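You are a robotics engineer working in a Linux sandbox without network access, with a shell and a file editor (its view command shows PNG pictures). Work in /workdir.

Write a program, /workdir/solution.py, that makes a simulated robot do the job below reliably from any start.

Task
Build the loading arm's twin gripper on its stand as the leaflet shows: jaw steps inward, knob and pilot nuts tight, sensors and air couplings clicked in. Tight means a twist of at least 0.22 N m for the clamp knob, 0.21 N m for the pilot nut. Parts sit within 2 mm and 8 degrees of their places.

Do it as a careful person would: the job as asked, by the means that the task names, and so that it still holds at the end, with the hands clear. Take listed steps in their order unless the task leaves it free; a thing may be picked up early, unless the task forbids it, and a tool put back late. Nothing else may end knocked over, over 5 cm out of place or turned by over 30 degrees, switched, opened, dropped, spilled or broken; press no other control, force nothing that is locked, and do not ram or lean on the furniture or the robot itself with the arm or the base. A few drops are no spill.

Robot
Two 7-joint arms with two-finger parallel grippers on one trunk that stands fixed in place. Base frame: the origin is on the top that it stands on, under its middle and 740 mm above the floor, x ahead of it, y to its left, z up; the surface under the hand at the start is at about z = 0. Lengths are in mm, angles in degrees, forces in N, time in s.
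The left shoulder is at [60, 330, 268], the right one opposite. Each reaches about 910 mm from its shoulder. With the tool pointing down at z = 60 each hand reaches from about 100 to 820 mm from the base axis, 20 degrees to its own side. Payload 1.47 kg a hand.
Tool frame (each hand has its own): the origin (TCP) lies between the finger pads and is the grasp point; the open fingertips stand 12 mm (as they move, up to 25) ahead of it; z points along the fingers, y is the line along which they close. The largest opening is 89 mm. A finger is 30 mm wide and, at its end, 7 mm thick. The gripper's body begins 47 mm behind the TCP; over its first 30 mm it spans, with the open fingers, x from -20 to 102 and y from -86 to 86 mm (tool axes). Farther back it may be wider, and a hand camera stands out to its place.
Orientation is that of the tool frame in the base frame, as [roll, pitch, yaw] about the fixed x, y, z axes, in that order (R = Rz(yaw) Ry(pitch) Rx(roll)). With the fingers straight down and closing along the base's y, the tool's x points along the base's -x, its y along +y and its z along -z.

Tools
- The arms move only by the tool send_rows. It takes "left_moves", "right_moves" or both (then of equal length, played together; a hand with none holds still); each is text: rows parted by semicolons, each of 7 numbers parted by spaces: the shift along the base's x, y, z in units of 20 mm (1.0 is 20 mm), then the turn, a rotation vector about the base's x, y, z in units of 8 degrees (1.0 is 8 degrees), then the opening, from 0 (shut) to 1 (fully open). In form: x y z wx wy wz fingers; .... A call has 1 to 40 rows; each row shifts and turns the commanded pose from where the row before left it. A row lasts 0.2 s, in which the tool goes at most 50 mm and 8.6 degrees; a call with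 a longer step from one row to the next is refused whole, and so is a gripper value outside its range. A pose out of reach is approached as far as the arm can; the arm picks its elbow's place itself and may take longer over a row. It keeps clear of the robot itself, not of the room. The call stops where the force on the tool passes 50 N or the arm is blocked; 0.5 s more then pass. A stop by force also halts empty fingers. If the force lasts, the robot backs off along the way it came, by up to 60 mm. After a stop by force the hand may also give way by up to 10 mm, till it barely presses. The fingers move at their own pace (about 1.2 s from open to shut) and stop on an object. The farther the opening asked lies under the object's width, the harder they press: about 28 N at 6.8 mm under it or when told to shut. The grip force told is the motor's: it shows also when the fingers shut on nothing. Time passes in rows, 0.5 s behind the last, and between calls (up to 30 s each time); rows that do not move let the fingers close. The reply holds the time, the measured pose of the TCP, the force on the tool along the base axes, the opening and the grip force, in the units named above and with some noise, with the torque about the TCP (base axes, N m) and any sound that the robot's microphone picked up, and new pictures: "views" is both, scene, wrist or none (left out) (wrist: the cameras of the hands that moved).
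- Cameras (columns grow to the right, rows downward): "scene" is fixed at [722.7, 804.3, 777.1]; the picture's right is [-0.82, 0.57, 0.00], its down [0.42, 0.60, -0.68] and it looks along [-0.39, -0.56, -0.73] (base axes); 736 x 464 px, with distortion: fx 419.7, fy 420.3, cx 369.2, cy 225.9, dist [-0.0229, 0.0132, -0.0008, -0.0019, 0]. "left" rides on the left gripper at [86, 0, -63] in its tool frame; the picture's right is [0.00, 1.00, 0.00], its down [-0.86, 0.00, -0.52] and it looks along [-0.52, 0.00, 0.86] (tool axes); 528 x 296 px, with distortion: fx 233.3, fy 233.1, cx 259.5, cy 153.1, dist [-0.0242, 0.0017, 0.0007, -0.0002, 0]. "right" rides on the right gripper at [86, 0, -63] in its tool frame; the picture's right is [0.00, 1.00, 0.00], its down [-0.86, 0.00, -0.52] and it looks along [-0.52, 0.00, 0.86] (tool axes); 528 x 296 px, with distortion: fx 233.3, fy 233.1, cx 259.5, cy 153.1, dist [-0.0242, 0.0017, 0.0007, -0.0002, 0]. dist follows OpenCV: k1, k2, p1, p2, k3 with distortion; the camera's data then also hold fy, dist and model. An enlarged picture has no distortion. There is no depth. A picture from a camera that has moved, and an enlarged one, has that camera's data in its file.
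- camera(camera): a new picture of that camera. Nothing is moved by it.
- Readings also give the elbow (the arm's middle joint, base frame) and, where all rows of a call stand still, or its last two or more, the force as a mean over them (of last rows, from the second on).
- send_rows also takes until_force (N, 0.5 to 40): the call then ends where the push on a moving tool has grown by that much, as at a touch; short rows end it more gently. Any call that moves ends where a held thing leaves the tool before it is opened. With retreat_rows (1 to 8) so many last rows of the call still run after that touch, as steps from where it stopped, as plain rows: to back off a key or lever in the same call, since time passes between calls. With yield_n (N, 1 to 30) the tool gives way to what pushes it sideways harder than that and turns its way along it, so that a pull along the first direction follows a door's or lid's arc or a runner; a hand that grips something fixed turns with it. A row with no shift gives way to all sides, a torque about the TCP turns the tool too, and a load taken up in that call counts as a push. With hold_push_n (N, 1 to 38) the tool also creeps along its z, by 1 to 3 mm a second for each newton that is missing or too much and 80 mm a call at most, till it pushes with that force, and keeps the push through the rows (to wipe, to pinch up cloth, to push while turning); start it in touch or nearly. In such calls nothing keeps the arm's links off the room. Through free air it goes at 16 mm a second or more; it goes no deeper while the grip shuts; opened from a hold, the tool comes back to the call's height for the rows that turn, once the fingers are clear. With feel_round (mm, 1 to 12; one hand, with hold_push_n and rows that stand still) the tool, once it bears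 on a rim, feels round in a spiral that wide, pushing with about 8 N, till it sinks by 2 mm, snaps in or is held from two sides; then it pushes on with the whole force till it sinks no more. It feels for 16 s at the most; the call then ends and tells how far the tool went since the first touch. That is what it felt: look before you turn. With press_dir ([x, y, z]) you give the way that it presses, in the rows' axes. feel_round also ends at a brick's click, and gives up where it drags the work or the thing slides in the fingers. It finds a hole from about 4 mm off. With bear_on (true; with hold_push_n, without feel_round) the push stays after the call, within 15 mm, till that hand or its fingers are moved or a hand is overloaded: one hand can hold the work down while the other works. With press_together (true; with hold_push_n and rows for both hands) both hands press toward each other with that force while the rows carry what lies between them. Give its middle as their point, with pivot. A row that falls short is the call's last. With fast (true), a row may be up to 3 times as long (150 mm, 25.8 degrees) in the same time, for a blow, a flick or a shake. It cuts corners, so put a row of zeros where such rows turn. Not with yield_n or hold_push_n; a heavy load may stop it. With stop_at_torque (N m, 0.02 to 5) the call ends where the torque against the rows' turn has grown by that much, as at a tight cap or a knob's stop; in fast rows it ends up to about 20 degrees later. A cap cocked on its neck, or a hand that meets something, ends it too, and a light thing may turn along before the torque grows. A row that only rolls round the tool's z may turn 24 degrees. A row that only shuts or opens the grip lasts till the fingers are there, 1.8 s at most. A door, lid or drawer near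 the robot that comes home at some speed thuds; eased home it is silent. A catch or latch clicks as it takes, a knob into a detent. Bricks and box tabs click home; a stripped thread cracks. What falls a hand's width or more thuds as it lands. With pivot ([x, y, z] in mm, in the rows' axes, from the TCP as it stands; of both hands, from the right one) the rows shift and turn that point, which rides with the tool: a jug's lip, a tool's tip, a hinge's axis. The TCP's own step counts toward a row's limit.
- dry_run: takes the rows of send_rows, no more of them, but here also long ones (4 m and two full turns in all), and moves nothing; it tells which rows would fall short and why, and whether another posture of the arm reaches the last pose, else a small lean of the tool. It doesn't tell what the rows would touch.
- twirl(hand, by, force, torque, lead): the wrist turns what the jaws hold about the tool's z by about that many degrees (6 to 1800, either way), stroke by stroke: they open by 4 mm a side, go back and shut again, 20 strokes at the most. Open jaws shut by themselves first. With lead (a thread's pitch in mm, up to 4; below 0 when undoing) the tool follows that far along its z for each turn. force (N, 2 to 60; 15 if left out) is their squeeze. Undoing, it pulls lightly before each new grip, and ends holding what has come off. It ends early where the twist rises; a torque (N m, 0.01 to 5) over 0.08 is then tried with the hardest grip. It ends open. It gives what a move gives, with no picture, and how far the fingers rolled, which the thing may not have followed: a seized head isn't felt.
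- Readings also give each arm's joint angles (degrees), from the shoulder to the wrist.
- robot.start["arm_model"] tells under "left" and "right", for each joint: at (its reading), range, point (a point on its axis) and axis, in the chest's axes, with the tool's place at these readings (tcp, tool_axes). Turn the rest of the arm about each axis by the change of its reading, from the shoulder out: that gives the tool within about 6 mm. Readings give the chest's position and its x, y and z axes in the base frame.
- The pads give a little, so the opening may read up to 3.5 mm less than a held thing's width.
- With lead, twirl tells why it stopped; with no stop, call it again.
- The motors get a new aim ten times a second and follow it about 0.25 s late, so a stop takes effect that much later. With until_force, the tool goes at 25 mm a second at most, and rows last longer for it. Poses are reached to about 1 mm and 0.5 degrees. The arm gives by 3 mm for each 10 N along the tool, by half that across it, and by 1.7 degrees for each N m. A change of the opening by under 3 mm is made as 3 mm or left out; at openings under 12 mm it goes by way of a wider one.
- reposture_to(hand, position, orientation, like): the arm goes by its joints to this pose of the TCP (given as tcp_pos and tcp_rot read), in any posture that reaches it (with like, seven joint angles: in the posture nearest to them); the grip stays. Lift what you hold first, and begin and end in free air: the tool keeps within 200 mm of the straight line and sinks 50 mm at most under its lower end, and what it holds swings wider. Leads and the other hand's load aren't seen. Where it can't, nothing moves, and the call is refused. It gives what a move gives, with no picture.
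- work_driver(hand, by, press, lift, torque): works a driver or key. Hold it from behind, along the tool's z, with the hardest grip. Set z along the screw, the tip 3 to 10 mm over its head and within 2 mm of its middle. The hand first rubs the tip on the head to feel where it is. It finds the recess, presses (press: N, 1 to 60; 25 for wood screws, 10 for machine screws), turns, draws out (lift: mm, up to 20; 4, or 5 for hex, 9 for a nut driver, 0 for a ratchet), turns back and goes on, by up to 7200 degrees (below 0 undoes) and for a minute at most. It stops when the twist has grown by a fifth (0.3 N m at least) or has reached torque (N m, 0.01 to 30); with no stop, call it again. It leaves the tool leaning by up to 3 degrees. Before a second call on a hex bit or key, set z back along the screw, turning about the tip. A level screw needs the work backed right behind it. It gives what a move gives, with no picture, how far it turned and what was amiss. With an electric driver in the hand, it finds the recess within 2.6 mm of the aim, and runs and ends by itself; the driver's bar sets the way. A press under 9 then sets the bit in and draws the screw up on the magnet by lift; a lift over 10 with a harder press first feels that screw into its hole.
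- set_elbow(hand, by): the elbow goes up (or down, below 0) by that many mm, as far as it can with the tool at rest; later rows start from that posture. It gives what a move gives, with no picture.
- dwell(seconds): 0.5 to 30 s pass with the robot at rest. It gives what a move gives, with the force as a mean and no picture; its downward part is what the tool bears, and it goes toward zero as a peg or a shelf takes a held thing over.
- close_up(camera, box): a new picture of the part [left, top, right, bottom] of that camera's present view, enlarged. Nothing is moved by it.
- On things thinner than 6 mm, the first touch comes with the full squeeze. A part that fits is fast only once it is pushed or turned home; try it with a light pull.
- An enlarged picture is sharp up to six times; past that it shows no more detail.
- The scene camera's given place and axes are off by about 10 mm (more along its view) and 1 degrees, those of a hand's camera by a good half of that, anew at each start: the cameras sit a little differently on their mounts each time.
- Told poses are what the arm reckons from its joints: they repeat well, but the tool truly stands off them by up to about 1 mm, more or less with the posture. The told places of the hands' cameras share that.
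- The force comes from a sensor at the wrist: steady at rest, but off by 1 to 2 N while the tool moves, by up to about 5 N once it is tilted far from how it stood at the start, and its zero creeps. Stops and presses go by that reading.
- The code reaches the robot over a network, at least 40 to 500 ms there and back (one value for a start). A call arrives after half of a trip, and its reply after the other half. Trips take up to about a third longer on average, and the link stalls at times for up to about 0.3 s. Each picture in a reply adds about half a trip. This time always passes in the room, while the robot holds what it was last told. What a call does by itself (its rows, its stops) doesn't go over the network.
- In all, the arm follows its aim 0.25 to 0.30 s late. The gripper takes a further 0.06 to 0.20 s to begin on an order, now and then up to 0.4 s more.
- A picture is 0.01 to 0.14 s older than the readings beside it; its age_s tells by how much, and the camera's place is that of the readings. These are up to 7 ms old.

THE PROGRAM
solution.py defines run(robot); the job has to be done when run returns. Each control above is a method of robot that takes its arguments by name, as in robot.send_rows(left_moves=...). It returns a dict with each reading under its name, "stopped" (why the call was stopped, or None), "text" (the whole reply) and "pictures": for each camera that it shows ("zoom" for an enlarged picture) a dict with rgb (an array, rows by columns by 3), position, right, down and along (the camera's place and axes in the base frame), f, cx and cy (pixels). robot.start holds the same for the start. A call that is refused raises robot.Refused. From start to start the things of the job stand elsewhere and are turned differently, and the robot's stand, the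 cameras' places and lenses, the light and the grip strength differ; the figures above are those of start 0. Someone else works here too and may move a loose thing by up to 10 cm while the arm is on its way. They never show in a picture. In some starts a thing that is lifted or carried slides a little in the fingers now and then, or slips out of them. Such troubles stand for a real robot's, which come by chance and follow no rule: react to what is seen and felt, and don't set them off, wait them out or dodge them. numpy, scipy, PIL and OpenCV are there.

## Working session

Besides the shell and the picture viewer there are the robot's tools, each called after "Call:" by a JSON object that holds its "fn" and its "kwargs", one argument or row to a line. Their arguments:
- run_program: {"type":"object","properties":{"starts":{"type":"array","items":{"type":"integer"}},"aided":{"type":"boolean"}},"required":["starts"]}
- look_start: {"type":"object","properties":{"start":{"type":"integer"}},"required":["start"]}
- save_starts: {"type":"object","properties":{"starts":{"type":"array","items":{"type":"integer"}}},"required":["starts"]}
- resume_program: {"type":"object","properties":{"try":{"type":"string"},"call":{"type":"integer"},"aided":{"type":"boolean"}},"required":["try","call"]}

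Start 0 reads:
t: 0.0
left_tcp_pos: [387.7, 442.7, 337.4]
left_tcp_rot: [-180.0, 0.0, -180.0]
left_contact_force: [0.0, 0.0, 0.0]
left_torque: [0.0, 0.0, 0.0]
left_width: 88.8
left_grasp_force: 0.1
left_joint angles: [-61.3, -31.4, 31.6, 123.0, 15.9, 84.8, 144.9]
left_elbow: [29.1, 216.0, 541.0]
right_tcp_pos: [493.1, 21.7, 299.3]
right_tcp_rot: [-179.9, 0.0, 180.0]
right_contact_force: [0.0, 0.0, 0.0]
right_torque: [0.0, 0.0, 0.0]
right_width: 88.8
right_grasp_force: 0.1
right_joint angles: [27.1, 16.4, 14.5, 85.0, -4.2, 79.2, -138.1]
right_elbow: [170.9, -257.9, 534.8]
chest position: [-0.0, 0.0, 268.1]
chest axes: [[1.0, 0.0, 0.0], [0.0, 1.0, 0.0], [0.0, 0.0, 1.0]]
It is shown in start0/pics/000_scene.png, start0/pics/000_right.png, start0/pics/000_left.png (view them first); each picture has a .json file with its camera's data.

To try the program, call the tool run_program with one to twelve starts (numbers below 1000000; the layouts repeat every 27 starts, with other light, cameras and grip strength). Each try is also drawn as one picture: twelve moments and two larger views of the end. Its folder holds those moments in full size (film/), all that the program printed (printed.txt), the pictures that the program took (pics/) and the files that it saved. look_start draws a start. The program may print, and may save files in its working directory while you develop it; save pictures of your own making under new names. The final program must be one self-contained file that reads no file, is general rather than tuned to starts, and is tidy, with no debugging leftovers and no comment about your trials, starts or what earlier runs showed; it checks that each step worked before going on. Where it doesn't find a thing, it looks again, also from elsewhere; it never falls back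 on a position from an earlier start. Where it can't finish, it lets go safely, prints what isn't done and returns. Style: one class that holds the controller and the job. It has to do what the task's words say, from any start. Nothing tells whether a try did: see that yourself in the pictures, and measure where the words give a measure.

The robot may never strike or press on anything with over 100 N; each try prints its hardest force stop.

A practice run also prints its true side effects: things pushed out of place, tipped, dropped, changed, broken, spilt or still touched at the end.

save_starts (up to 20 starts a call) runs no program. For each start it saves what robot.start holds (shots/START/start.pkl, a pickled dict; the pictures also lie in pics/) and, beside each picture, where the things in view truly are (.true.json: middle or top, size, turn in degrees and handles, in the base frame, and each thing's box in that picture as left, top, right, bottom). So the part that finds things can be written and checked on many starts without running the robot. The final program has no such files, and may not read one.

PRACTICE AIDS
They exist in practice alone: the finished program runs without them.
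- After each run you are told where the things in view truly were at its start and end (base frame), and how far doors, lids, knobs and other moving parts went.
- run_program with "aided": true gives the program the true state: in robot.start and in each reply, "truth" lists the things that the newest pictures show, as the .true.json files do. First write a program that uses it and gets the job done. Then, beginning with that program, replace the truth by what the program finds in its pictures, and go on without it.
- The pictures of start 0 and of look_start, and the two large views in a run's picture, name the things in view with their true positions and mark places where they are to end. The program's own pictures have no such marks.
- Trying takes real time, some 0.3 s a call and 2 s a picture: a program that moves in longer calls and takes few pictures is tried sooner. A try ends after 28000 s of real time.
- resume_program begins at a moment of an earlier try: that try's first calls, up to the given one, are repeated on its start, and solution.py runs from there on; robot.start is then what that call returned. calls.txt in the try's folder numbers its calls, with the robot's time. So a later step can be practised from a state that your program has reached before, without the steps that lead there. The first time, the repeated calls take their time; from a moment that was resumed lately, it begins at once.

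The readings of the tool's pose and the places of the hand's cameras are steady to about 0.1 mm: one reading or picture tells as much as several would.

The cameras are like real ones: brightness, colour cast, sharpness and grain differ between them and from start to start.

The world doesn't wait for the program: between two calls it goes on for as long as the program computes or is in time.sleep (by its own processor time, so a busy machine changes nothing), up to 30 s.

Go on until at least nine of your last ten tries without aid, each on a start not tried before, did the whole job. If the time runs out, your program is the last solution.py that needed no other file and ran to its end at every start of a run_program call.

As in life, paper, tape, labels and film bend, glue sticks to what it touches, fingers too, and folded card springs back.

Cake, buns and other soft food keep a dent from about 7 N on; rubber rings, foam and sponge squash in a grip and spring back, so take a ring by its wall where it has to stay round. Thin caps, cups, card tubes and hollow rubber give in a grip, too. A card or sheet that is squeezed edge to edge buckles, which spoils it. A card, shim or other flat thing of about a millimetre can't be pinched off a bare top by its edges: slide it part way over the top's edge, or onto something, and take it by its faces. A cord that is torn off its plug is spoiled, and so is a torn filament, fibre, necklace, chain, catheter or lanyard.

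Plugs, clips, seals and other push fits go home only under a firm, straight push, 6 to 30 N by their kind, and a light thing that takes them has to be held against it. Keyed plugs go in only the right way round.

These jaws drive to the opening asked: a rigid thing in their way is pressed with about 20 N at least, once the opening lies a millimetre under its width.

```bash
cd /workdir; ls -laR . | head -50; cat start0/pics/*.json; nproc; free -g; python3 -c "import cv2, scipy, numpy; print(cv2.__version__, scipy.__version__, numpy.__version__)"; pip list 2>/dev/null
```

```text
.:
total 16
drwxr-xr-x  4 agent agent 4096 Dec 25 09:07 .
drwxr-xr-x 22 root  root  4096 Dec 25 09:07 ..
drwxr-xr-x  2 agent agent 4096 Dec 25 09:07 pics
drwxr-xr-x  3 agent agent 4096 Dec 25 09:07 start0

./pics:
total 8
drwxr-xr-x 2 agent agent 4096 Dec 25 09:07 .
drwxr-xr-x 4 agent agent 4096 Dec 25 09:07 ..

./start0:
total 12
drwxr-xr-x 3 agent agent 4096 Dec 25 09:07 .
drwxr-xr-x 4 agent agent 4096 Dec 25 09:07 ..
drwxr-xr-x 2 agent agent 4096 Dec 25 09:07 pics

./start0/pics:
total 892
drwxr-xr-x 2 agent agent   4096 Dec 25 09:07 .
drwxr-xr-x 3 agent agent   4096 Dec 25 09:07 ..
-rw-r--r-- 1 agent agent    273 Jan  1  1970 000_left.json
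-rw-r--r-- 1 agent agent 189774 Jan  1  1970 000_left.png
-rw-r--r-- 1 agent agent    271 Jan  1  1970 000_right.json
-rw-r--r-- 1 agent agent 231768 Jan  1  1970 000_right.png
-rw-r--r-- 1 agent agent    275 Jan  1  1970 000_scene.json
-rw-r--r-- 1 agent agent 464247 Jan  1  1970 000_scene.png
{"position": [302.0, 444.0, 400.1], "right": [-0.0007, 1.0, -0.0011], "down": [0.8561, 0.0012, 0.5168], "along": [0.5168, -0.0005, -0.8561], "f": 233.3, "cx": 259.5, "cy": 153.1, "fy": 233.1, "dist": [-0.0242, 0.0017, 0.0007, -0.0002, 0], "model": "radial", "age_s": 0.047}{"position": [406.8, 23.0, 361.7], "right": [-0.0004, 1.0, -0.0029], "down": [0.8558, 0.0019, 0.5173], "along": [0.5173, -0.0023, -0.8558], "f": 233.3, "cx": 259.5, "cy": 153.1, "fy": 233.1, "dist": [-0.0242, 0.0017, 0.0007, -0.0002, 0], "model": "radial", "age_s": 0.05}{"position": [722.7, 804.3, 777.1], "right": [-0.8224, 0.5689, 0.0], "down": [0.4162, 0.6017, -0.6817], "along": [-0.3878, -0.5607, -0.7316], "f": 419.7, "cx": 369.2, "cy": 225.9, "fy": 420.3, "dist": [-0.0229, 0.0132, -0.0008, -0.0019, 0], "model": "radial", "age_s": 0.014}2
               total        used        free      shared  buff/cache   available
Mem:               3           0           3           0           0           3
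Swap:              0           0           0
4.12.0 1.16.1 2.3.5
```

View /workdir/start0/pics/000_scene.png

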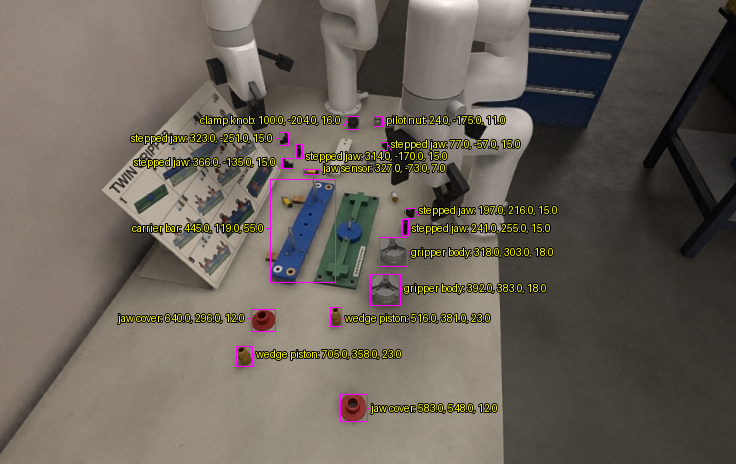

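View /workdir/start0/pics/000_right.png

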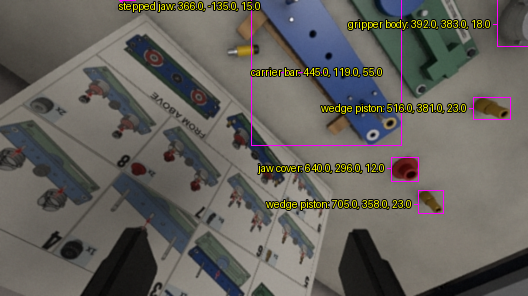

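View /workdir/start0/pics/000_left.png

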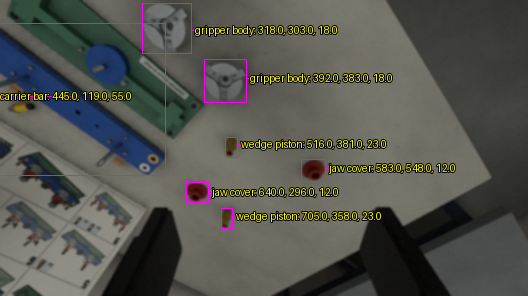

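Call:
{"fn": "save_starts", "kwargs": {
  "starts": [0,1,2,3,4,5,6,7,8,9,10,11,12,13,14,15,16,17,18,19]
}}

```text
shots/0: start.pkl, pics/000_scene.true.json, pics/000_right.true.json, pics/000_left.true.json
shots/1: start.pkl, pics/000_scene.true.json, pics/000_right.true.json, pics/000_left.true.json
shots/2: start.pkl, pics/000_scene.true.json, pics/000_right.true.json, pics/000_left.true.json
shots/3: start.pkl, pics/000_scene.true.json, pics/000_right.true.json, pics/000_left.true.json
shots/4: start.pkl, pics/000_scene.true.json, pics/000_right.true.json, pics/000_left.true.json
shots/5: start.pkl, pics/000_scene.true.json, pics/000_right.true.json, pics/000_left.true.json
shots/6: start.pkl, pics/000_scene.true.json, pics/000_right.true.json, pics/000_left.true.json
shots/7: start.pkl, pics/000_scene.true.json, pics/000_right.true.json, pics/000_left.true.json
shots/8: start.pkl, pics/000_scene.true.json, pics/000_right.true.json, pics/000_left.true.json
shots/9: start.pkl, pics/000_scene.true.json, pics/000_right.true.json, pics/000_left.true.json
shots/10: start.pkl, pics/000_scene.true.json, pics/000_right.true.json, pics/000_left.true.json
shots/11: start.pkl, pics/000_scene.true.json, pics/000_right.true.json, pics/000_left.true.json
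shots/12: start.pkl, pics/000_scene.true.json, pics/000_right.true.json, pics/000_left.true.json
shots/13: start.pkl, pics/000_scene.true.json, pics/000_right.true.json, pics/000_left.true.json
shots/14: start.pkl, pics/000_scene.true.json, pics/000_right.true.json, pics/000_left.true.json
shots/15: start.pkl, pics/000_scene.true.json, pics/000_right.true.json, pics/000_left.true.json
shots/16: start.pkl, pics/000_scene.true.json, pics/000_right.true.json, pics/000_left.true.json
shots/17: start.pkl, pics/000_scene.true.json, pics/000_right.true.json, pics/000_left.true.json
shots/18: start.pkl, pics/000_scene.true.json, pics/000_right.true.json, pics/000_left.true.json
shots/19: start.pkl, pics/000_scene.true.json, pics/000_right.true.json, pics/000_left.true.json
```

```bash
cd /workdir; ls -R shots/0; cat shots/0/pics/*.true.json; python3 -c "
import pickle
d=pickle.load(open('shots/0/start.pkl','rb'))
for k,v in d.items():
    if k=='pictures':
        for c,p in v.items(): print(c,{a:(b if a!='rgb' else b.shape) for a,b in p.items()})
    else: print(k,repr(v))
"
```

```text
shots/0:
pics
start.pkl

shots/0/pics:
000_left.json
000_left.png
000_left.true.json
000_right.json
000_right.png
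000_right.true.json
000_scene.json
000_scene.png
000_scene.true.json
{"time_s": 0.0, "things": [{"name": "carrier bar", "centre": [445.0, 119.0, 55.0], "size": [324.0, 58.0, 86.0], "yaw": 43.0, "tilt": 0, "foot_top_z": [12.0, 98.0], "box": [-18, 23, 165, 175]}, {"name": "gripper body", "centre": [392.0, 383.0, 18.0], "size": [65.0, 63.0, 36.0], "yaw": 23.0, "tilt": 0, "foot_top_z": [0.0, 36.0], "box": [204, 59, 246, 102]}, {"name": "wedge piston", "centre": [705.0, 358.0, 23.0], "size": [21.0, 21.0, 45.0], "yaw": -174.0, "tilt": 0, "foot_top_z": [0.0, 45.0], "box": [221, 208, 232, 228]}, {"name": "jaw cover", "centre": [640.0, 296.0, 12.0], "size": [48.0, 48.0, 24.0], "yaw": 132.0, "tilt": 0, "foot_top_z": [0.0, 24.0], "box": [186, 182, 208, 202]}, {"name": "stepped jaw", "centre": [241.0, 255.0, 15.0], "size": [26.0, 12.0, 29.0], "yaw": -127.0, "tilt": 0, "foot_top_z": [0.0, 29.0]}, {"name": "stepped jaw", "centre": [366.0, -135.0, 15.0], "size": [26.0, 12.0, 29.0], "yaw": -35.0, "tilt": 0, "foot_top_z": [0.0, 29.0]}, {"name": "stepped jaw", "centre": [323.0, -251.0, 15.0], "size": [26.0, 12.0, 29.0], "yaw": -180.0, "tilt": 0, "foot_top_z": [0.0, 29.0]}, {"name": "gripper body", "centre": [318.0, 303.0, 18.0], "size": [65.0, 63.0, 36.0], "yaw": -87.0, "tilt": 0, "foot_top_z": [0.0, 36.0], "box": [142, 3, 191, 53]}, {"name": "wedge piston", "centre": [516.0, 381.0, 23.0], "size": [21.0, 21.0, 45.0], "yaw": 125.0, "tilt": 0, "foot_top_z": [0.0, 45.0], "box": [225, 137, 237, 157]}, {"name": "jaw cover", "centre": [583.0, 548.0, 12.0], "size": [48.0, 48.0, 24.0], "yaw": 61.0, "tilt": 0, "foot_top_z": [0.0, 24.0], "box": [301, 159, 325, 181]}, {"name": "stepped jaw", "centre": [77.0, -57.0, 15.0], "size": [26.0, 12.0, 29.0], "yaw": 92.0, "tilt": 0, "foot_top_z": [0.0, 29.0]},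 {"name": "stepped jaw", "centre": [197.0, 216.0, 15.0], "size": [26.0, 12.0, 29.0], "yaw": 92.0, "tilt": 0, "foot_top_z": [0.0, 29.0]}, {"name": "stepped jaw", "centre": [314.0, -170.0, 15.0], "size": [26.0, 12.0, 29.0], "yaw": -127.0, "tilt": 0, "foot_top_z": [0.0, 29.0]}, {"name": "clamp knob", "centre": [100.0, -204.0, 16.0], "size": [36.0, 36.0, 32.0], "yaw": 79.0, "tilt": 0, "foot_top_z": [0.0, 32.0]}, {"name": "pilot nut", "centre": [24.0, -175.0, 11.0], "size": [28.0, 28.0, 22.0], "yaw": -10.0, "tilt": 0, "foot_top_z": [0.0, 22.0]}, {"name": "jaw sensor", "centre": [327.0, -73.0, 7.0], "size": [16.0, 16.0, 44.0], "yaw": -145.0, "tilt": 93, "foot_top_z": [-3.0, 18.0]}]}{"time_s": 0.0, "things": [{"name": "carrier bar", "centre": [445.0, 119.0, 55.0], "size": [324.0, 58.0, 86.0], "yaw": 43.0, "tilt": 0, "foot_top_z": [12.0, 98.0], "box": [251, -5, 401, 145]}, {"name": "gripper body", "centre": [392.0, 383.0, 18.0], "size": [65.0, 63.0, 36.0], "yaw": 23.0, "tilt": 0, "foot_top_z": [0.0, 36.0], "box": [497, -1, 535, 46]}, {"name": "wedge piston", "centre": [705.0, 358.0, 23.0], "size": [21.0, 21.0, 45.0], "yaw": -174.0, "tilt": 0, "foot_top_z": [0.0, 45.0], "box": [418, 190, 443, 213]}, {"name": "jaw cover", "centre": [640.0, 296.0, 12.0], "size": [48.0, 48.0, 24.0], "yaw": 132.0, "tilt": 0, "foot_top_z": [0.0, 24.0], "box": [391, 157, 418, 181]}, {"name": "stepped jaw", "centre": [241.0, 255.0, 15.0], "size": [26.0, 12.0, 29.0], "yaw": -127.0, "tilt": 0, "foot_top_z": [0.0, 29.0]}, {"name": "stepped jaw", "centre": [366.0, -135.0, 15.0], "size": [26.0, 12.0, 29.0], "yaw": -35.0, "tilt": 0, "foot_top_z": [0.0, 29.0], "box": [119, -4, 135, 0]}, {"name": "stepped jaw", "centre": [323.0, -251.0, 15.0], "size": [26.0, 12.0, 29.0], "yaw": -180.0, "tilt": 0, "foot_top_z":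 [0.0, 29.0]}, {"name": "gripper body", "centre": [318.0, 303.0, 18.0], "size": [65.0, 63.0, 36.0], "yaw": -87.0, "tilt": 0, "foot_top_z": [0.0, 36.0]}, {"name": "wedge piston", "centre": [516.0, 381.0, 23.0], "size": [21.0, 21.0, 45.0], "yaw": 125.0, "tilt": 0, "foot_top_z": [0.0, 45.0], "box": [473, 97, 510, 119]}, {"name": "jaw cover", "centre": [583.0, 548.0, 12.0], "size": [48.0, 48.0, 24.0], "yaw": 61.0, "tilt": 0, "foot_top_z": [0.0, 24.0]}, {"name": "stepped jaw", "centre": [77.0, -57.0, 15.0], "size": [26.0, 12.0, 29.0], "yaw": 92.0, "tilt": 0, "foot_top_z": [0.0, 29.0]}, {"name": "stepped jaw", "centre": [197.0, 216.0, 15.0], "size": [26.0, 12.0, 29.0], "yaw": 92.0, "tilt": 0, "foot_top_z": [0.0, 29.0]}, {"name": "stepped jaw", "centre": [314.0, -170.0, 15.0], "size": [26.0, 12.0, 29.0], "yaw": -127.0, "tilt": 0, "foot_top_z": [0.0, 29.0]}, {"name": "clamp knob", "centre": [100.0, -204.0, 16.0], "size": [36.0, 36.0, 32.0], "yaw": 79.0, "tilt": 0, "foot_top_z": [0.0, 32.0]}, {"name": "pilot nut", "centre": [24.0, -175.0, 11.0], "size": [28.0, 28.0, 22.0], "yaw": -10.0, "tilt": 0, "foot_top_z": [0.0, 22.0]}, {"name": "jaw sensor", "centre": [327.0, -73.0, 7.0], "size": [16.0, 16.0, 44.0], "yaw": -145.0, "tilt": 93, "foot_top_z": [-3.0, 18.0]}]}{"time_s": 0.0, "things": [{"name": "carrier bar", "centre": [445.0, 119.0, 55.0], "size": [324.0, 58.0, 86.0], "yaw": 43.0, "tilt": 0, "foot_top_z": [12.0, 98.0], "box": [270, 179, 335, 282]}, {"name": "gripper body", "centre": [392.0, 383.0, 18.0], "size": [65.0, 63.0, 36.0], "yaw": 23.0, "tilt": 0, "foot_top_z": [0.0, 36.0], "box": [370, 274, 400, 305]}, {"name": "wedge piston", "centre": [705.0, 358.0, 23.0], "size": [21.0, 21.0, 45.0], "yaw": -174.0, "tilt": 0, "foot_top_z": [0.0, 45.0], "box": [236, 346, 252, 366]}, {"name":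 "jaw cover", "centre": [640.0, 296.0, 12.0], "size": [48.0, 48.0, 24.0], "yaw": 132.0, "tilt": 0, "foot_top_z": [0.0, 24.0], "box": [251, 309, 275, 331]}, {"name": "stepped jaw", "centre": [241.0, 255.0, 15.0], "size": [26.0, 12.0, 29.0], "yaw": -127.0, "tilt": 0, "foot_top_z": [0.0, 29.0], "box": [402, 219, 408, 235]}, {"name": "stepped jaw", "centre": [366.0, -135.0, 15.0], "size": [26.0, 12.0, 29.0], "yaw": -35.0, "tilt": 0, "foot_top_z": [0.0, 29.0], "box": [282, 158, 293, 168]}, {"name": "stepped jaw", "centre": [323.0, -251.0, 15.0], "size": [26.0, 12.0, 29.0], "yaw": -180.0, "tilt": 0, "foot_top_z": [0.0, 29.0], "box": [279, 132, 288, 145]}, {"name": "gripper body", "centre": [318.0, 303.0, 18.0], "size": [65.0, 63.0, 36.0], "yaw": -87.0, "tilt": 0, "foot_top_z": [0.0, 36.0], "box": [379, 237, 407, 266]}, {"name": "wedge piston", "centre": [516.0, 381.0, 23.0], "size": [21.0, 21.0, 45.0], "yaw": 125.0, "tilt": 0, "foot_top_z": [0.0, 45.0], "box": [330, 307, 341, 326]}, {"name": "jaw cover", "centre": [583.0, 548.0, 12.0], "size": [48.0, 48.0, 24.0], "yaw": 61.0, "tilt": 0, "foot_top_z": [0.0, 24.0], "box": [340, 394, 367, 421]}, {"name": "stepped jaw", "centre": [77.0, -57.0, 15.0], "size": [26.0, 12.0, 29.0], "yaw": 92.0, "tilt": 0, "foot_top_z": [0.0, 29.0], "box": [381, 142, 387, 150]}, {"name": "stepped jaw", "centre": [197.0, 216.0, 15.0], "size": [26.0, 12.0, 29.0], "yaw": 92.0, "tilt": 0, "foot_top_z": [0.0, 29.0], "box": [405, 208, 415, 218]}, {"name": "stepped jaw", "centre": [314.0, -170.0, 15.0], "size": [26.0, 12.0, 29.0], "yaw": -127.0, "tilt": 0, "foot_top_z": [0.0, 29.0], "box": [296, 144, 302, 158]}, {"name": "clamp knob", "centre": [100.0, -204.0, 16.0], "size": [36.0, 36.0, 32.0], "yaw": 79.0, "tilt": 0, "foot_top_z": [0.0, 32.0], "box": [347, 116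, 359, 129]}, {"name": "pilot nut", "centre": [24.0, -175.0, 11.0], "size": [28.0, 28.0, 22.0], "yaw": -10.0, "tilt": 0, "foot_top_z": [0.0, 22.0], "box": [373, 116, 382, 126]}, {"name": "jaw sensor", "centre": [327.0, -73.0, 7.0], "size": [16.0, 16.0, 44.0], "yaw": -145.0, "tilt": 93, "foot_top_z": [-3.0, 18.0], "box": [303, 169, 319, 174]}]}stopped None
text 't: 0.0\nleft_tcp_pos: [387.7, 442.7, 337.4]\nleft_tcp_rot: [-180.0, 0.0, -180.0]\nleft_contact_force: [0.0, 0.0, 0.0]\nleft_torque: [0.0, 0.0, 0.0]\nleft_width: 88.8\nleft_grasp_force: 0.1\nleft_joint angles: [-61.3, -31.4, 31.6, 123.0, 15.9, 84.8, 144.9]\nleft_elbow: [29.1, 216.0, 541.0]\nright_tcp_pos: [493.1, 21.7, 299.3]\nright_tcp_rot: [-179.9, 0.0, 180.0]\nright_contact_force: [0.0, 0.0, 0.0]\nright_torque: [0.0, 0.0, 0.0]\nright_width: 88.8\nright_grasp_force: 0.1\nright_joint angles: [27.1, 16.4, 14.5, 85.0, -4.2, 79.2, -138.1]\nright_elbow: [170.9, -257.9, 534.8]\nchest position: [-0.0, 0.0, 268.1]\nchest axes: [[1.0, 0.0, 0.0], [0.0, 1.0, 0.0], [0.0, 0.0, 1.0]]'
t 0.0
left_tcp_pos [387.7, 442.7, 337.4]
left_tcp_rot [-180.0, 0.0, -180.0]
left_contact_force [0.0, 0.0, 0.0]
left_torque [0.0, 0.0, 0.0]
left_width 88.8
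left_grasp_force 0.1
left_joint angles [-61.3, -31.4, 31.6, 123.0, 15.9, 84.8, 144.9]
left_elbow [29.1, 216.0, 541.0]
right_tcp_pos [493.1, 21.7, 299.3]
right_tcp_rot [-179.9, 0.0, 180.0]
right_contact_force [0.0, 0.0, 0.0]
right_torque [0.0, 0.0, 0.0]
right_width 88.8
right_grasp_force 0.1
right_joint angles [27.1, 16.4, 14.5, 85.0, -4.2, 79.2, -138.1]
right_elbow [170.9, -257.9, 534.8]
chest position [-0.0, 0.0, 268.1]
chest axes [[1.0, 0.0, 0.0], [0.0, 1.0, 0.0], [0.0, 0.0, 1.0]]
scene {'position': array([722.7, 804.3, 777.1]), 'right': array([-0.8224,  0.5689,  0.    ]), 'down': array([ 0.4162,  0.6017, -0.6817]), 'along': array([-0.3878, -0.5607, -0.7316]), 'f': 419.7, 'cx': 369.2, 'cy': 225.9, 'fy': 420.3, 'dist': array([-0.0229,  0.0132, -0.0008, -0.0019,  0.    ]), 'model': 'radial', 'age_s': 0.014, 'rgb': (464, 736, 3)}
right {'position': array([406.8,  23. , 361.7]), 'right': array([-4.0e-04,  1.0e+00, -2.9e-03]), 'down': array([0.8558, 0.0019, 0.5173]), 'along': array([ 0.5173, -0.0023, -0.8558]), 'f': 233.3, 'cx': 259.5, 'cy': 153.1, 'fy': 233.1, 'dist': array([-0.0242,  0.0017,  0.0007, -0.0002,  0.    ]), 'model': 'radial', 'age_s': 0.05, 'rgb': (296, 528, 3)}
left {'position': array([302. , 444. , 400.1]), 'right': array([-7.0e-04,  1.0e+00, -1.1e-03]), 'down': array([0.8561, 0.0012, 0.5168]), 'along': array([ 5.168e-01, -5.000e-04, -8.561e-01]), 'f': 233.3, 'cx': 259.5, 'cy': 153.1, 'fy': 233.1, 'dist': array([-0.0242,  0.0017,  0.0007, -0.0002,  0.    ]), 'model': 'radial', 'age_s': 0.047, 'rgb': (296, 528, 3)}
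arm_model {'left': {'at': [-61.3, -31.44, 31.56, 122.98, 15.9, 84.77, 144.85], 'range': [[-175.0, 175.0], [-116.0, 118.0], [-175.0, 175.0], [-3.0, 181.0], [-175.0, 175.0], [-95.0, 178.0], [-175.0, 175.0]], 'point': [[60.0, 330.0, 0.0], [60.0, 330.0, 0.0], [-13.4, 195.9, 250.0], [29.0, 216.2, 273.4], [325.8, 399.0, 316.2], [325.8, 399.0, 316.2], [387.9, 442.8, 219.2]], 'axis': [[0.0, 0.0, -1.0], [-0.8771, 0.4802, 0.0], [0.2505, 0.4575, -0.8532], [-0.5329, 0.8009, 0.273], [-0.8144, -0.5731, 0.0915], [-0.5755, 0.8178, 0.0002], [0.0005, 0.0001, 1.0]], 'slides': [False, False, False, False, False, False, False], 'tcp': [387.8, 442.8, 69.4], 'tool_axes': [[-1.0, 0.0003, 0.0005], [0.0003, 1.0, -0.0001], [-0.0005, -0.0001, -1.0]]}, 'right': {'at': [27.08, 16.42, 14.52, 84.95, -4.24, 79.2, -138.13], 'range': [[-175.0, 175.0], [-116.0, 118.0], [-175.0, 175.0], [-3.0, 181.0], [-175.0, 175.0], [-95.0, 178.0], [-175.0, 175.0]], 'point': [[60.0, -330.0, 0.0], [60.0, -330.0, 0.0], [133.7, -292.3, 281.1], [171.2, -258.4, 266.7], [436.4, -28.6, 278.2], [436.4, -28.6, 278.2], [493.1, 21.9, 181.1]], 'axis': [[0.0, 0.0, 1.0], [-0.4552, 0.8904, 0.0], [0.2517, 0.1287, 0.9592], [-0.6549, 0.7524, 0.0709], [0.732, 0.6548, -0.1882], [-0.667, 0.7451, -0.0017], [0.0005, -0.0018, -1.0]], 'slides': [False, False, False, False, False, False, False], 'tcp': [493.2, 21.7, 31.3], 'tool_axes': [[-1.0, 0.0006, -0.0005], [0.0006, 1.0, -0.0018], [0.0005, -0.0018, -1.0]]}}
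```

```bash
cd /workdir; mkdir -p v; python3 -c "
import pickle,numpy as np,cv2
for g in range(0,20,4):
    ims=[pickle.load(open(f'shots/{s}/start.pkl','rb'))['pictures']['scene']['rgb'] for s in range(g,g+4)]
    m=np.vstack([np.hstack(ims[:2]),np.hstack(ims[2:])])
    cv2.imwrite(f'v/m{g}.png',m[:,:,::-1])
for s in range(20):
    d=pickle.load(open(f'shots/{s}/start.pkl','rb'))
    print(s,d['left_tcp_pos'],d['left_tcp_rot'],d['right_tcp_pos'],d['right_tcp_rot'],d['pictures']['scene']['position'],d['pictures']['scene']['along'],d['pictures']['scene']['f'],d['pictures']['left']['f'],d['pictures']['left']['rgb'].shape, d['chest position'])
"
```

```text
0 [387.7, 442.7, 337.4] [-180.0, 0.0, -180.0] [493.1, 21.7, 299.3] [-179.9, 0.0, 180.0] [722.7 804.3 777.1] [-0.3878 -0.5607 -0.7316] 419.7 233.3 (296, 528, 3) [-0.0, 0.0, 268.1]
1 [462.5, 13.8, 312.7] [180.0, 0.0, 180.0] [430.8, -407.5, 324.2] [180.0, 0.0, 180.0] [  537.3 -1024.2   679.2] [-0.0083  0.8182 -0.5749] 617.0 233.3 (296, 528, 3) [-0.1, -0.1, 268.1]
2 [413.3, 450.8, 367.4] [-180.0, -0.1, 180.0] [389.6, 43.6, 355.4] [-180.0, 0.0, -180.0] [ 328.  1050.6  803.2] [ 0.0467 -0.7056 -0.7071] 617.0 233.3 (296, 528, 3) [0.0, 0.1, 268.1]
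3 [318.3, -32.7, 367.9] [-180.0, -0.1, 180.0] [360.1, -414.7, 351.3] [180.0, 0.0, -179.9] [  633.4 -1367.4   854.6] [-0.1072  0.799  -0.5916] 617.0 233.3 (296, 528, 3) [-0.0, -0.1, 267.9]
4 [395.1, 296.3, 312.1] [-180.0, 0.0, 179.9] [461.7, -30.0, 313.5] [180.0, 0.0, -180.0] [440.6 941.1 703.5] [-3.000e-04 -7.393e-01 -6.734e-01] 600.0 233.3 (296, 528, 3) [0.1, -0.2, 268.1]
5 [370.2, 363.9, 330.9] [179.9, 0.1, 179.7] [463.0, 16.5, 300.3] [-180.0, 0.1, 179.9] [ 645.3 1151.5 1028.2] [-0.147  -0.6742 -0.7238] 617.0 233.3 (296, 528, 3) [0.0, 0.1, 268.1]
6 [434.6, 357.3, 283.0] [179.9, 0.1, -180.0] [390.4, -37.6, 332.4] [180.0, -0.1, 179.8] [-588.3   46.9 1075.3] [ 0.6853  0.0713 -0.7247] 617.0 233.3 (296, 528, 3) [0.0, 0.2, 268.0]
7 [388.4, -48.5, 280.9] [-180.0, 0.0, 180.0] [401.2, -428.2, 310.7] [179.9, 0.0, 179.9] [  315.7 -1000.5   814.9] [ 0.1048  0.6951 -0.7113] 600.2 233.3 (296, 528, 3) [-0.0, -0.0, 268.1]
8 [429.3, 458.0, 342.8] [179.9, 0.1, 179.8] [390.6, -29.1, 299.6] [-180.0, 0.2, -179.9] [ -75.1  143.9 1090.3] [ 0.3676  0.0192 -0.9298] 504.2 233.3 (296, 528, 3) [-0.0, -0.1, 267.9]
9 [352.9, 170.3, 362.9] [180.0, 0.0, 180.0] [362.3, -149.0, 336.2] [-180.0, 0.1, -180.0] [ 571.  1190.6 1019.8] [-0.0586 -0.7493 -0.6596] 617.0 233.3 (296, 528, 3) [0.0, 0.0, 267.9]
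10 [437.7, 410.9, 334.2] [-180.0, 0.0, 180.0] [531.0, -36.1, 302.8] [180.0, 0.0, 180.0] [-253.3 -156.2  761.9] [ 0.6612  0.2744 -0.6983] 457.3 233.3 (296, 528, 3) [-0.0, -0.0, 267.9]
11 [353.2, 425.6, 366.4] [-180.0, 0.0, -180.0] [462.1, 22.3, 276.0] [-180.0, 0.0, 180.0] [539.9 943.  884. ] [-0.1318 -0.6815 -0.7199] 513.5 233.3 (296, 528, 3) [0.0, -0.1, 267.9]
12 [405.9, 388.7, 281.2] [-180.0, 0.0, -180.0] [389.8, 34.8, 288.0] [-180.0, 0.0, -179.9] [ 815.5 1277.8  875.5] [-0.2854 -0.7631 -0.5799] 617.0 233.3 (296, 528, 3) [0.1, 0.1, 267.9]
13 [378.0, 267.1, 338.9] [180.0, 0.0, 179.9] [384.0, -76.7, 318.6] [-180.0, 0.0, 180.0] [ 400.3 1007.4  634.6] [-0.0182 -0.8308 -0.5563] 543.8 233.3 (296, 528, 3) [0.0, 0.1, 268.1]
14 [317.7, -45.9, 367.9] [-180.0, 0.0, -179.9] [337.2, -461.0, 360.9] [180.0, -0.1, 180.0] [ 558.9 -964.5  769.7] [-0.1231  0.6847 -0.7184] 488.9 233.3 (296, 528, 3) [-0.1, -0.2, 268.2]
15 [453.9, -90.6, 265.1] [180.0, 0.0, 180.0] [412.5, -490.8, 283.9] [180.0, 0.0, 179.9] [ 717.8 -979.5  611.1] [-0.3403  0.7634 -0.549 ] 546.0 233.3 (296, 528, 3) [0.0, 0.2, 267.9]
16 [379.9, 264.7, 305.4] [180.0, 0.0, -180.0] [385.1, -71.7, 352.9] [-179.9, 0.3, -179.6] [505.2 966.2 749.6] [-0.0478 -0.7394 -0.6716] 560.1 233.3 (296, 528, 3) [0.0, 0.1, 268.0]
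17 [326.9, 504.0, 315.8] [-180.0, 0.0, -180.0] [316.5, 49.0, 367.9] [180.0, 0.0, -180.0] [719.1 912.9 757. ] [-0.266  -0.6472 -0.7144] 422.4 233.3 (296, 528, 3) [0.1, 0.1, 267.9]
18 [362.8, 557.8, 367.8] [180.0, 0.0, 180.0] [462.7, 16.7, 321.6] [-180.0, 0.0, -180.0] [ 586.2 1405.2  849.4] [-0.1727 -0.8015 -0.5725] 617.0 233.3 (296, 528, 3) [-0.1, -0.2, 267.9]
19 [411.1, 384.7, 291.7] [-179.9, 0.0, 180.0] [462.5, 10.8, 288.2] [-180.0, 0.0, 180.0] [-396.3   79.6  906.5] [ 0.6143 -0.0585 -0.7869] 611.6 233.3 (296, 528, 3) [0.2, 0.0, 268.2]
```

View /workdir/v/m0.png

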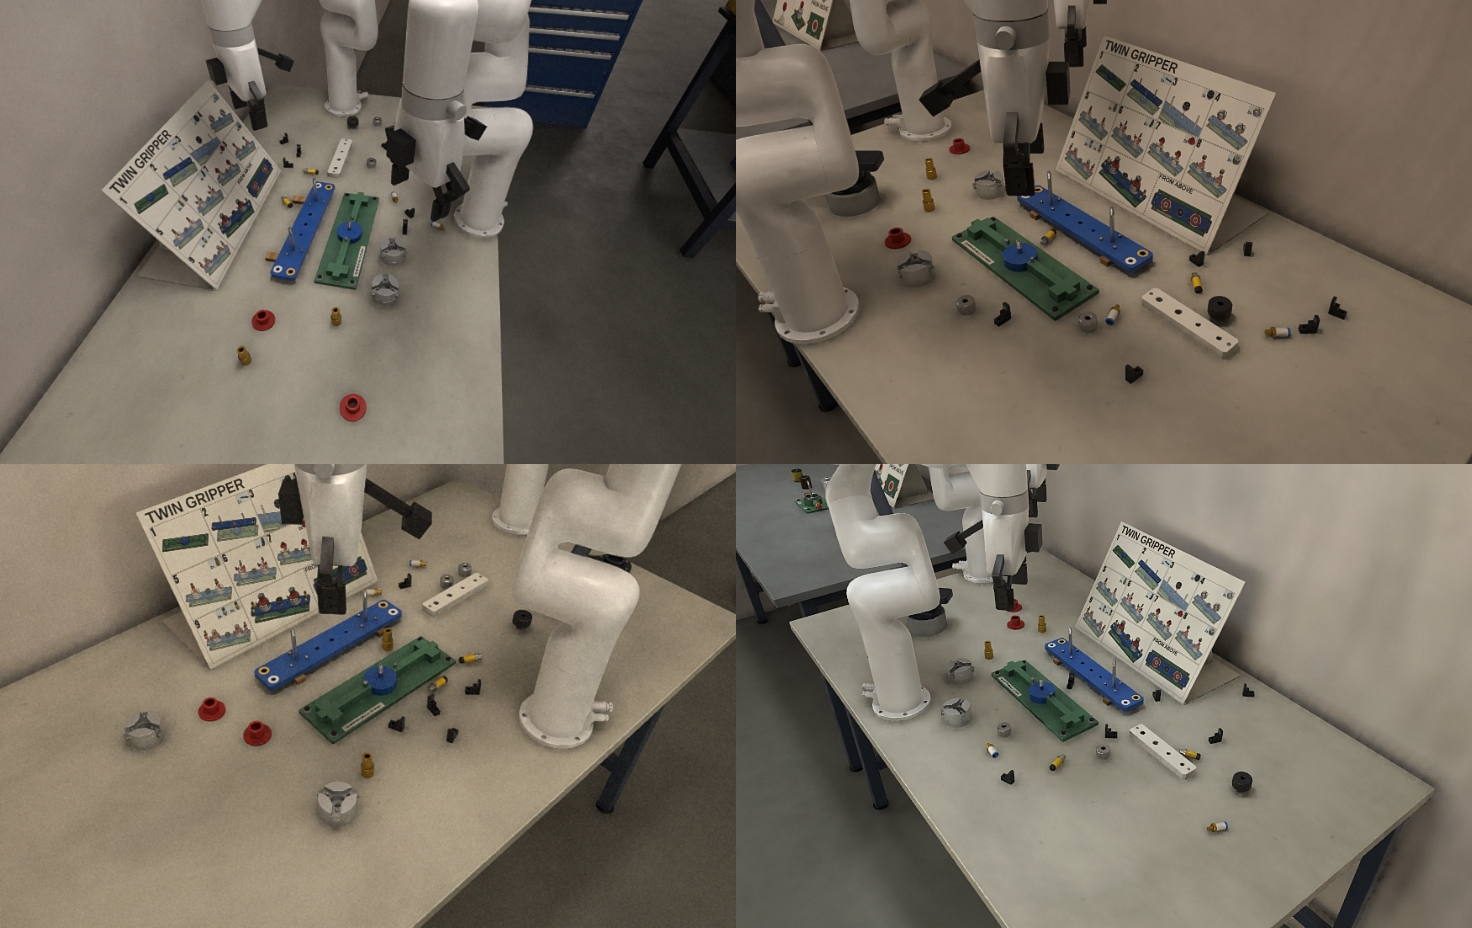

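View /workdir/v/m4.png

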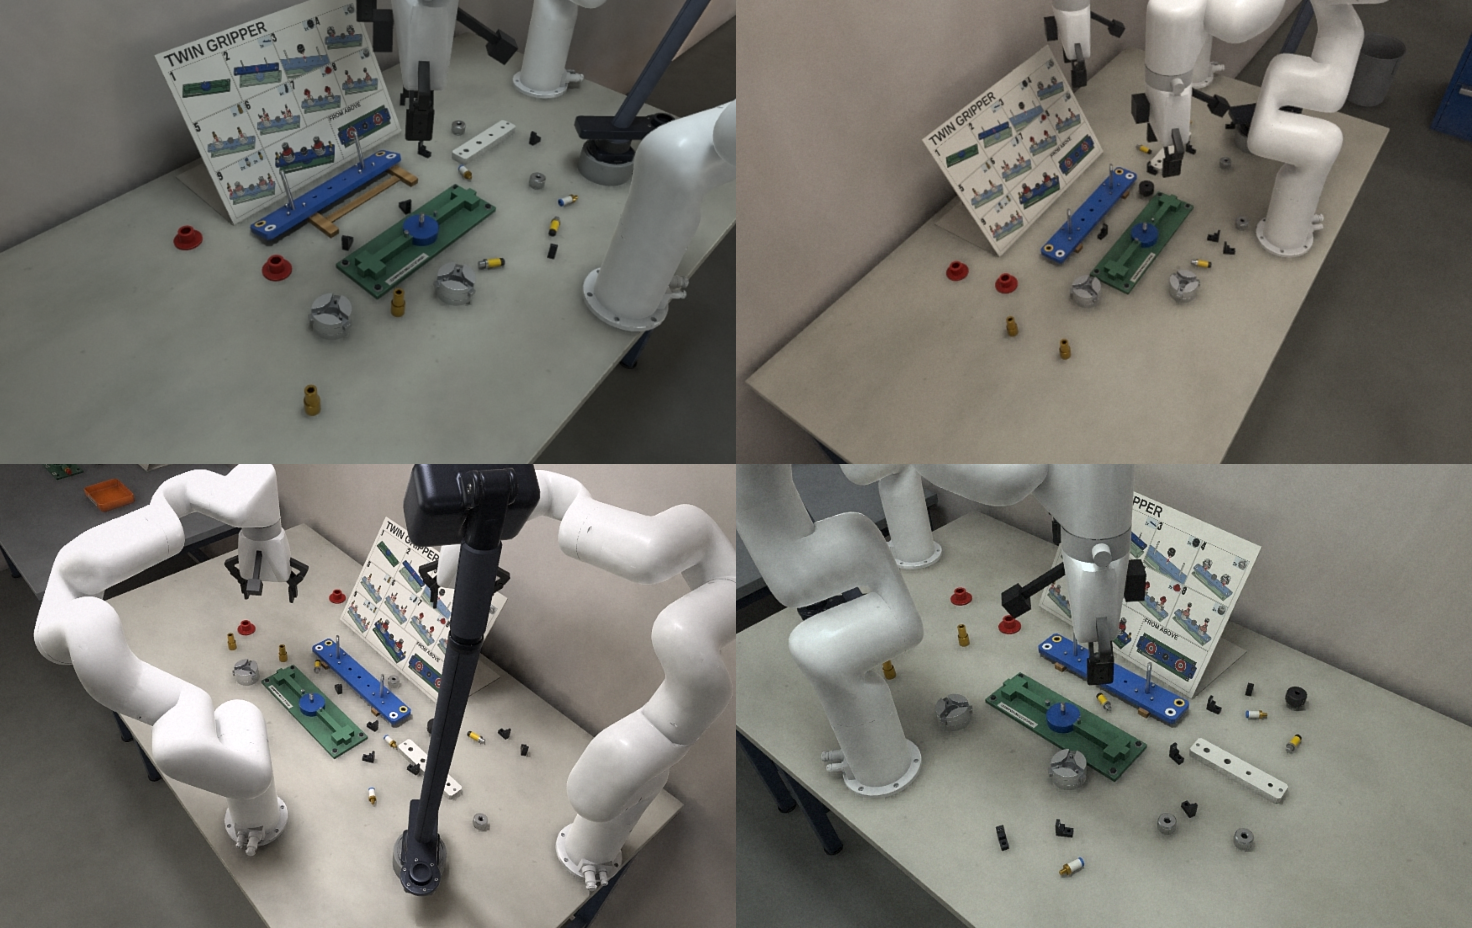

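```bash
cd /workdir; cat > solution.py <<'E'
import numpy as np, cv2
def run(robot):
    def cu(n,cam,box):
        r=robot.close_up(camera=cam,box=box)
        z=r['pictures']['zoom']
        print(n,z['rgb'].shape,{k:v for k,v in z.items() if k!='rgb'})
        cv2.imwrite(n+'.png',z['rgb'][:,:,::-1])
    cu('leaf','scene',[310,30,550,260])
    for i,(x,y) in enumerate([(335,45),(420,55),(325,100),(410,120),(325,150),(400,170)]):
        cu('l%d'%i,'scene',[x,y,x+122,y+77])
    print(robot.start['text'])
E
```

```text
(no output)
```

Call:
{"fn": "run_program", "kwargs": {
  "starts": [1]
}}

```text
start 1: the program ran to its end; ended at 4 s after 7 calls; force stops 0; side effects: none; picture: runs/002_start1/film.png
truly, at the start (base frame, mm): carrier bar middle [467.0, -99.0, 55.0], turned -45.0 degrees; gripper body middle [191.0, -232.0, 18.0], turned 136.0 degrees; wedge piston middle [133.0, 101.0, 23.0], turned 138.0 degrees; jaw cover middle [166.0, 228.0, 12.0], turned -146.0 degrees; stepped jaw middle [887.0, -317.0, 15.0], turned 146.0 degrees; stepped jaw middle [563.0, -448.0, 15.0], turned -135.0 degrees; stepped jaw middle [831.0, -354.0, 15.0], turned 3.0 degrees; gripper body middle [271.0, 46.0, 18.0], turned -6.0 degrees; wedge piston middle [160.0, -23.0, 23.0], turned 81.0 degrees; jaw cover middle [128.0, -130.0, 12.0], turned 28.0 degrees; stepped jaw middle [770.0, -156.0, 15.0], turned -95.0 degrees; stepped jaw middle [357.0, -337.0, 15.0], turned 48.0 degrees; stepped jaw middle [675.0, -186.0, 15.0], turned -51.0 degrees; clamp knob middle [697.0, -326.0, 16.0], turned 45.0 degrees; pilot nut middle [295.0, -313.0, 11.0], turned 33.0 degrees; jaw sensor middle [670.0, -249.0, 7.0], turned -9.0 degrees
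truly, at the end (base frame, mm): carrier bar middle [467.0, -99.0, 55.0], turned -45.0 degrees; gripper body middle [191.0, -232.0, 18.0], turned 136.0 degrees; wedge piston middle [133.0, 101.0, 23.0], turned 138.0 degrees; jaw cover middle [166.0, 228.0, 12.0], turned -146.0 degrees; stepped jaw middle [887.0, -317.0, 15.0], turned 146.0 degrees; stepped jaw middle [563.0, -448.0, 15.0], turned -135.0 degrees; stepped jaw middle [831.0, -354.0, 15.0], turned 3.0 degrees; gripper body middle [271.0, 46.0, 18.0], turned -6.0 degrees; wedge piston middle [160.0, -23.0, 23.0], turned 81.0 degrees; jaw cover middle [128.0, -130.0, 12.0], turned 28.0 degrees; stepped jaw middle [770.0, -156.0, 15.0], turned -95.0 degrees; stepped jaw middle [357.0, -337.0, 15.0], turned 48.0 degrees; stepped jaw middle [675.0, -186.0, 15.0], turned -51.0 degrees; clamp knob middle [697.0, -326.0, 16.0], turned 45.0 degrees; pilot nut middle [295.0, -313.0, 11.0], turned 33.0 degrees; jaw sensor middle [670.0, -249.0, 7.0], turned -9.0 degrees
leaf (461, 736, 3) {'position': array([  537.3, -1024.2,   679.2]), 'right': array([0.9999, 0.0101, 0.    ]), 'down': array([ 0.0058, -0.5749, -0.8182]), 'along': array([-0.0083,  0.8182, -0.5749]), 'f': 1233.0, 'cx': 245.3, 'cy': 392.4, 'age_s': 0.103}
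l0 (461, 736, 3) {'position': array([  537.3, -1024.2,   679.2]), 'right': array([0.9999, 0.0101, 0.    ]), 'down': array([ 0.0058, -0.5749, -0.8182]), 'along': array([-0.0083,  0.8182, -0.5749]), 'f': 3681.7, 'cx': 206.9, 'cy': 1079.8, 'age_s': 0.091}
l1 (461, 736, 3) {'position': array([  537.3, -1024.2,   679.2]), 'right': array([0.9999, 0.0101, 0.    ]), 'down': array([ 0.0058, -0.5749, -0.8182]), 'along': array([-0.0083,  0.8182, -0.5749]), 'f': 3673.7, 'cx': -300.5, 'cy': 1019.3, 'age_s': 0.109}
l2 (461, 736, 3) {'position': array([  537.3, -1024.2,   679.2]), 'right': array([0.9999, 0.0101, 0.    ]), 'down': array([ 0.0058, -0.5749, -0.8182]), 'along': array([-0.0083,  0.8182, -0.5749]), 'f': 3693.8, 'cx': 266.8, 'cy': 753.1, 'age_s': 0.083}
l3 (461, 736, 3) {'position': array([  537.3, -1024.2,   679.2]), 'right': array([0.9999, 0.0101, 0.    ]), 'down': array([ 0.0058, -0.5749, -0.8182]), 'along': array([-0.0083,  0.8182, -0.5749]), 'f': 3685.7, 'cx': -242.0, 'cy': 633.3, 'age_s': 0.105}
l4 (461, 736, 3) {'position': array([  537.3, -1024.2,   679.2]), 'right': array([0.9999, 0.0101, 0.    ]), 'down': array([ 0.0058, -0.5749, -0.8182]), 'along': array([-0.0083,  0.8182, -0.5749]), 'f': 3693.8, 'cx': 267.1, 'cy': 454.1, 'age_s': 0.103}
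l5 (461, 736, 3) {'position': array([  537.3, -1024.2,   679.2]), 'right': array([0.9999, 0.0101, 0.    ]), 'down': array([ 0.0058, -0.5749, -0.8182]), 'along': array([-0.0083,  0.8182, -0.5749]), 'f': 3689.8, 'cx': -182.6, 'cy': 334.3, 'age_s': 0.091}
t: 0.0
left_tcp_pos: [462.5, 13.8, 312.7]
left_tcp_rot: [180.0, 0.0, 180.0]
left_contact_force: [0.0, 0.0, 0.0]
left_torque: [0.0, 0.0, 0.0]
left_width: 88.9
left_grasp_force: 0.1
left_joint angles: [26.9, 6.5, 12.1, 95.3, -1.4, 78.3, -140.8]
left_elbow: [129.9, 282.0, 552.9]
right_tcp_pos: [430.8, -407.5, 324.2]
right_tcp_rot: [180.0, 0.0, 180.0]
right_contact_force: [0.0, 0.0, 0.0]
right_torque: [0.0, 0.0, 0.0]
right_width: 88.9
right_grasp_force: 0.0
right_joint angles: [-64.5, -28.0, 41.5, 120.1, 18.3, 82.1, 150.9]
right_elbow: [47.1, -221.9, 545.0]
chest position: [-0.1, -0.1, 268.1]
chest axes: [[1.0, 0.0002, 0.0], [-0.0002, 1.0, 0.0], [0.0, 0.0, 1.0]]
```

```bash
cd /workdir; ls -R runs/002_start1; cd runs/002_start1; cat calls.txt; python3 -c "
import cv2,numpy as np
a=[cv2.imread(f'l{i}.png') for i in range(6)]
cv2.imwrite('/workdir/v/a.png',np.vstack([np.hstack(a[0:2]),np.hstack(a[2:4]),np.hstack(a[4:6])]))
"
```

```text
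runs/002_start1:
calls.txt
film
film.png
l0.png
l1.png
l2.png
l3.png
l4.png
l5.png
leaf.png
pics
printed.txt
solution.py

runs/002_start1/film:
00_0s.png
01_0s.png
02_0s.png
03_0s.png
04_0s.png
05_0s.png
06_4s.png
07_4s.png
08_4s.png
09_4s.png
10_4s.png
11_4s.png

runs/002_start1/pics:
000_left.json
000_left.png
000_right.json
000_right.png
000_scene.json
000_scene.png
001_zoom.json
001_zoom.png
002_zoom.json
002_zoom.png
003_zoom.json
003_zoom.png
004_zoom.json
004_zoom.png
005_zoom.json
005_zoom.png
006_zoom.json
006_zoom.png
007_zoom.json
007_zoom.png
1 0.2 s close_up
2 0.8 s close_up
3 1.5 s close_up
4 2.1 s close_up
5 2.8 s close_up
6 3.4 s close_up
7 4.0 s close_up
```

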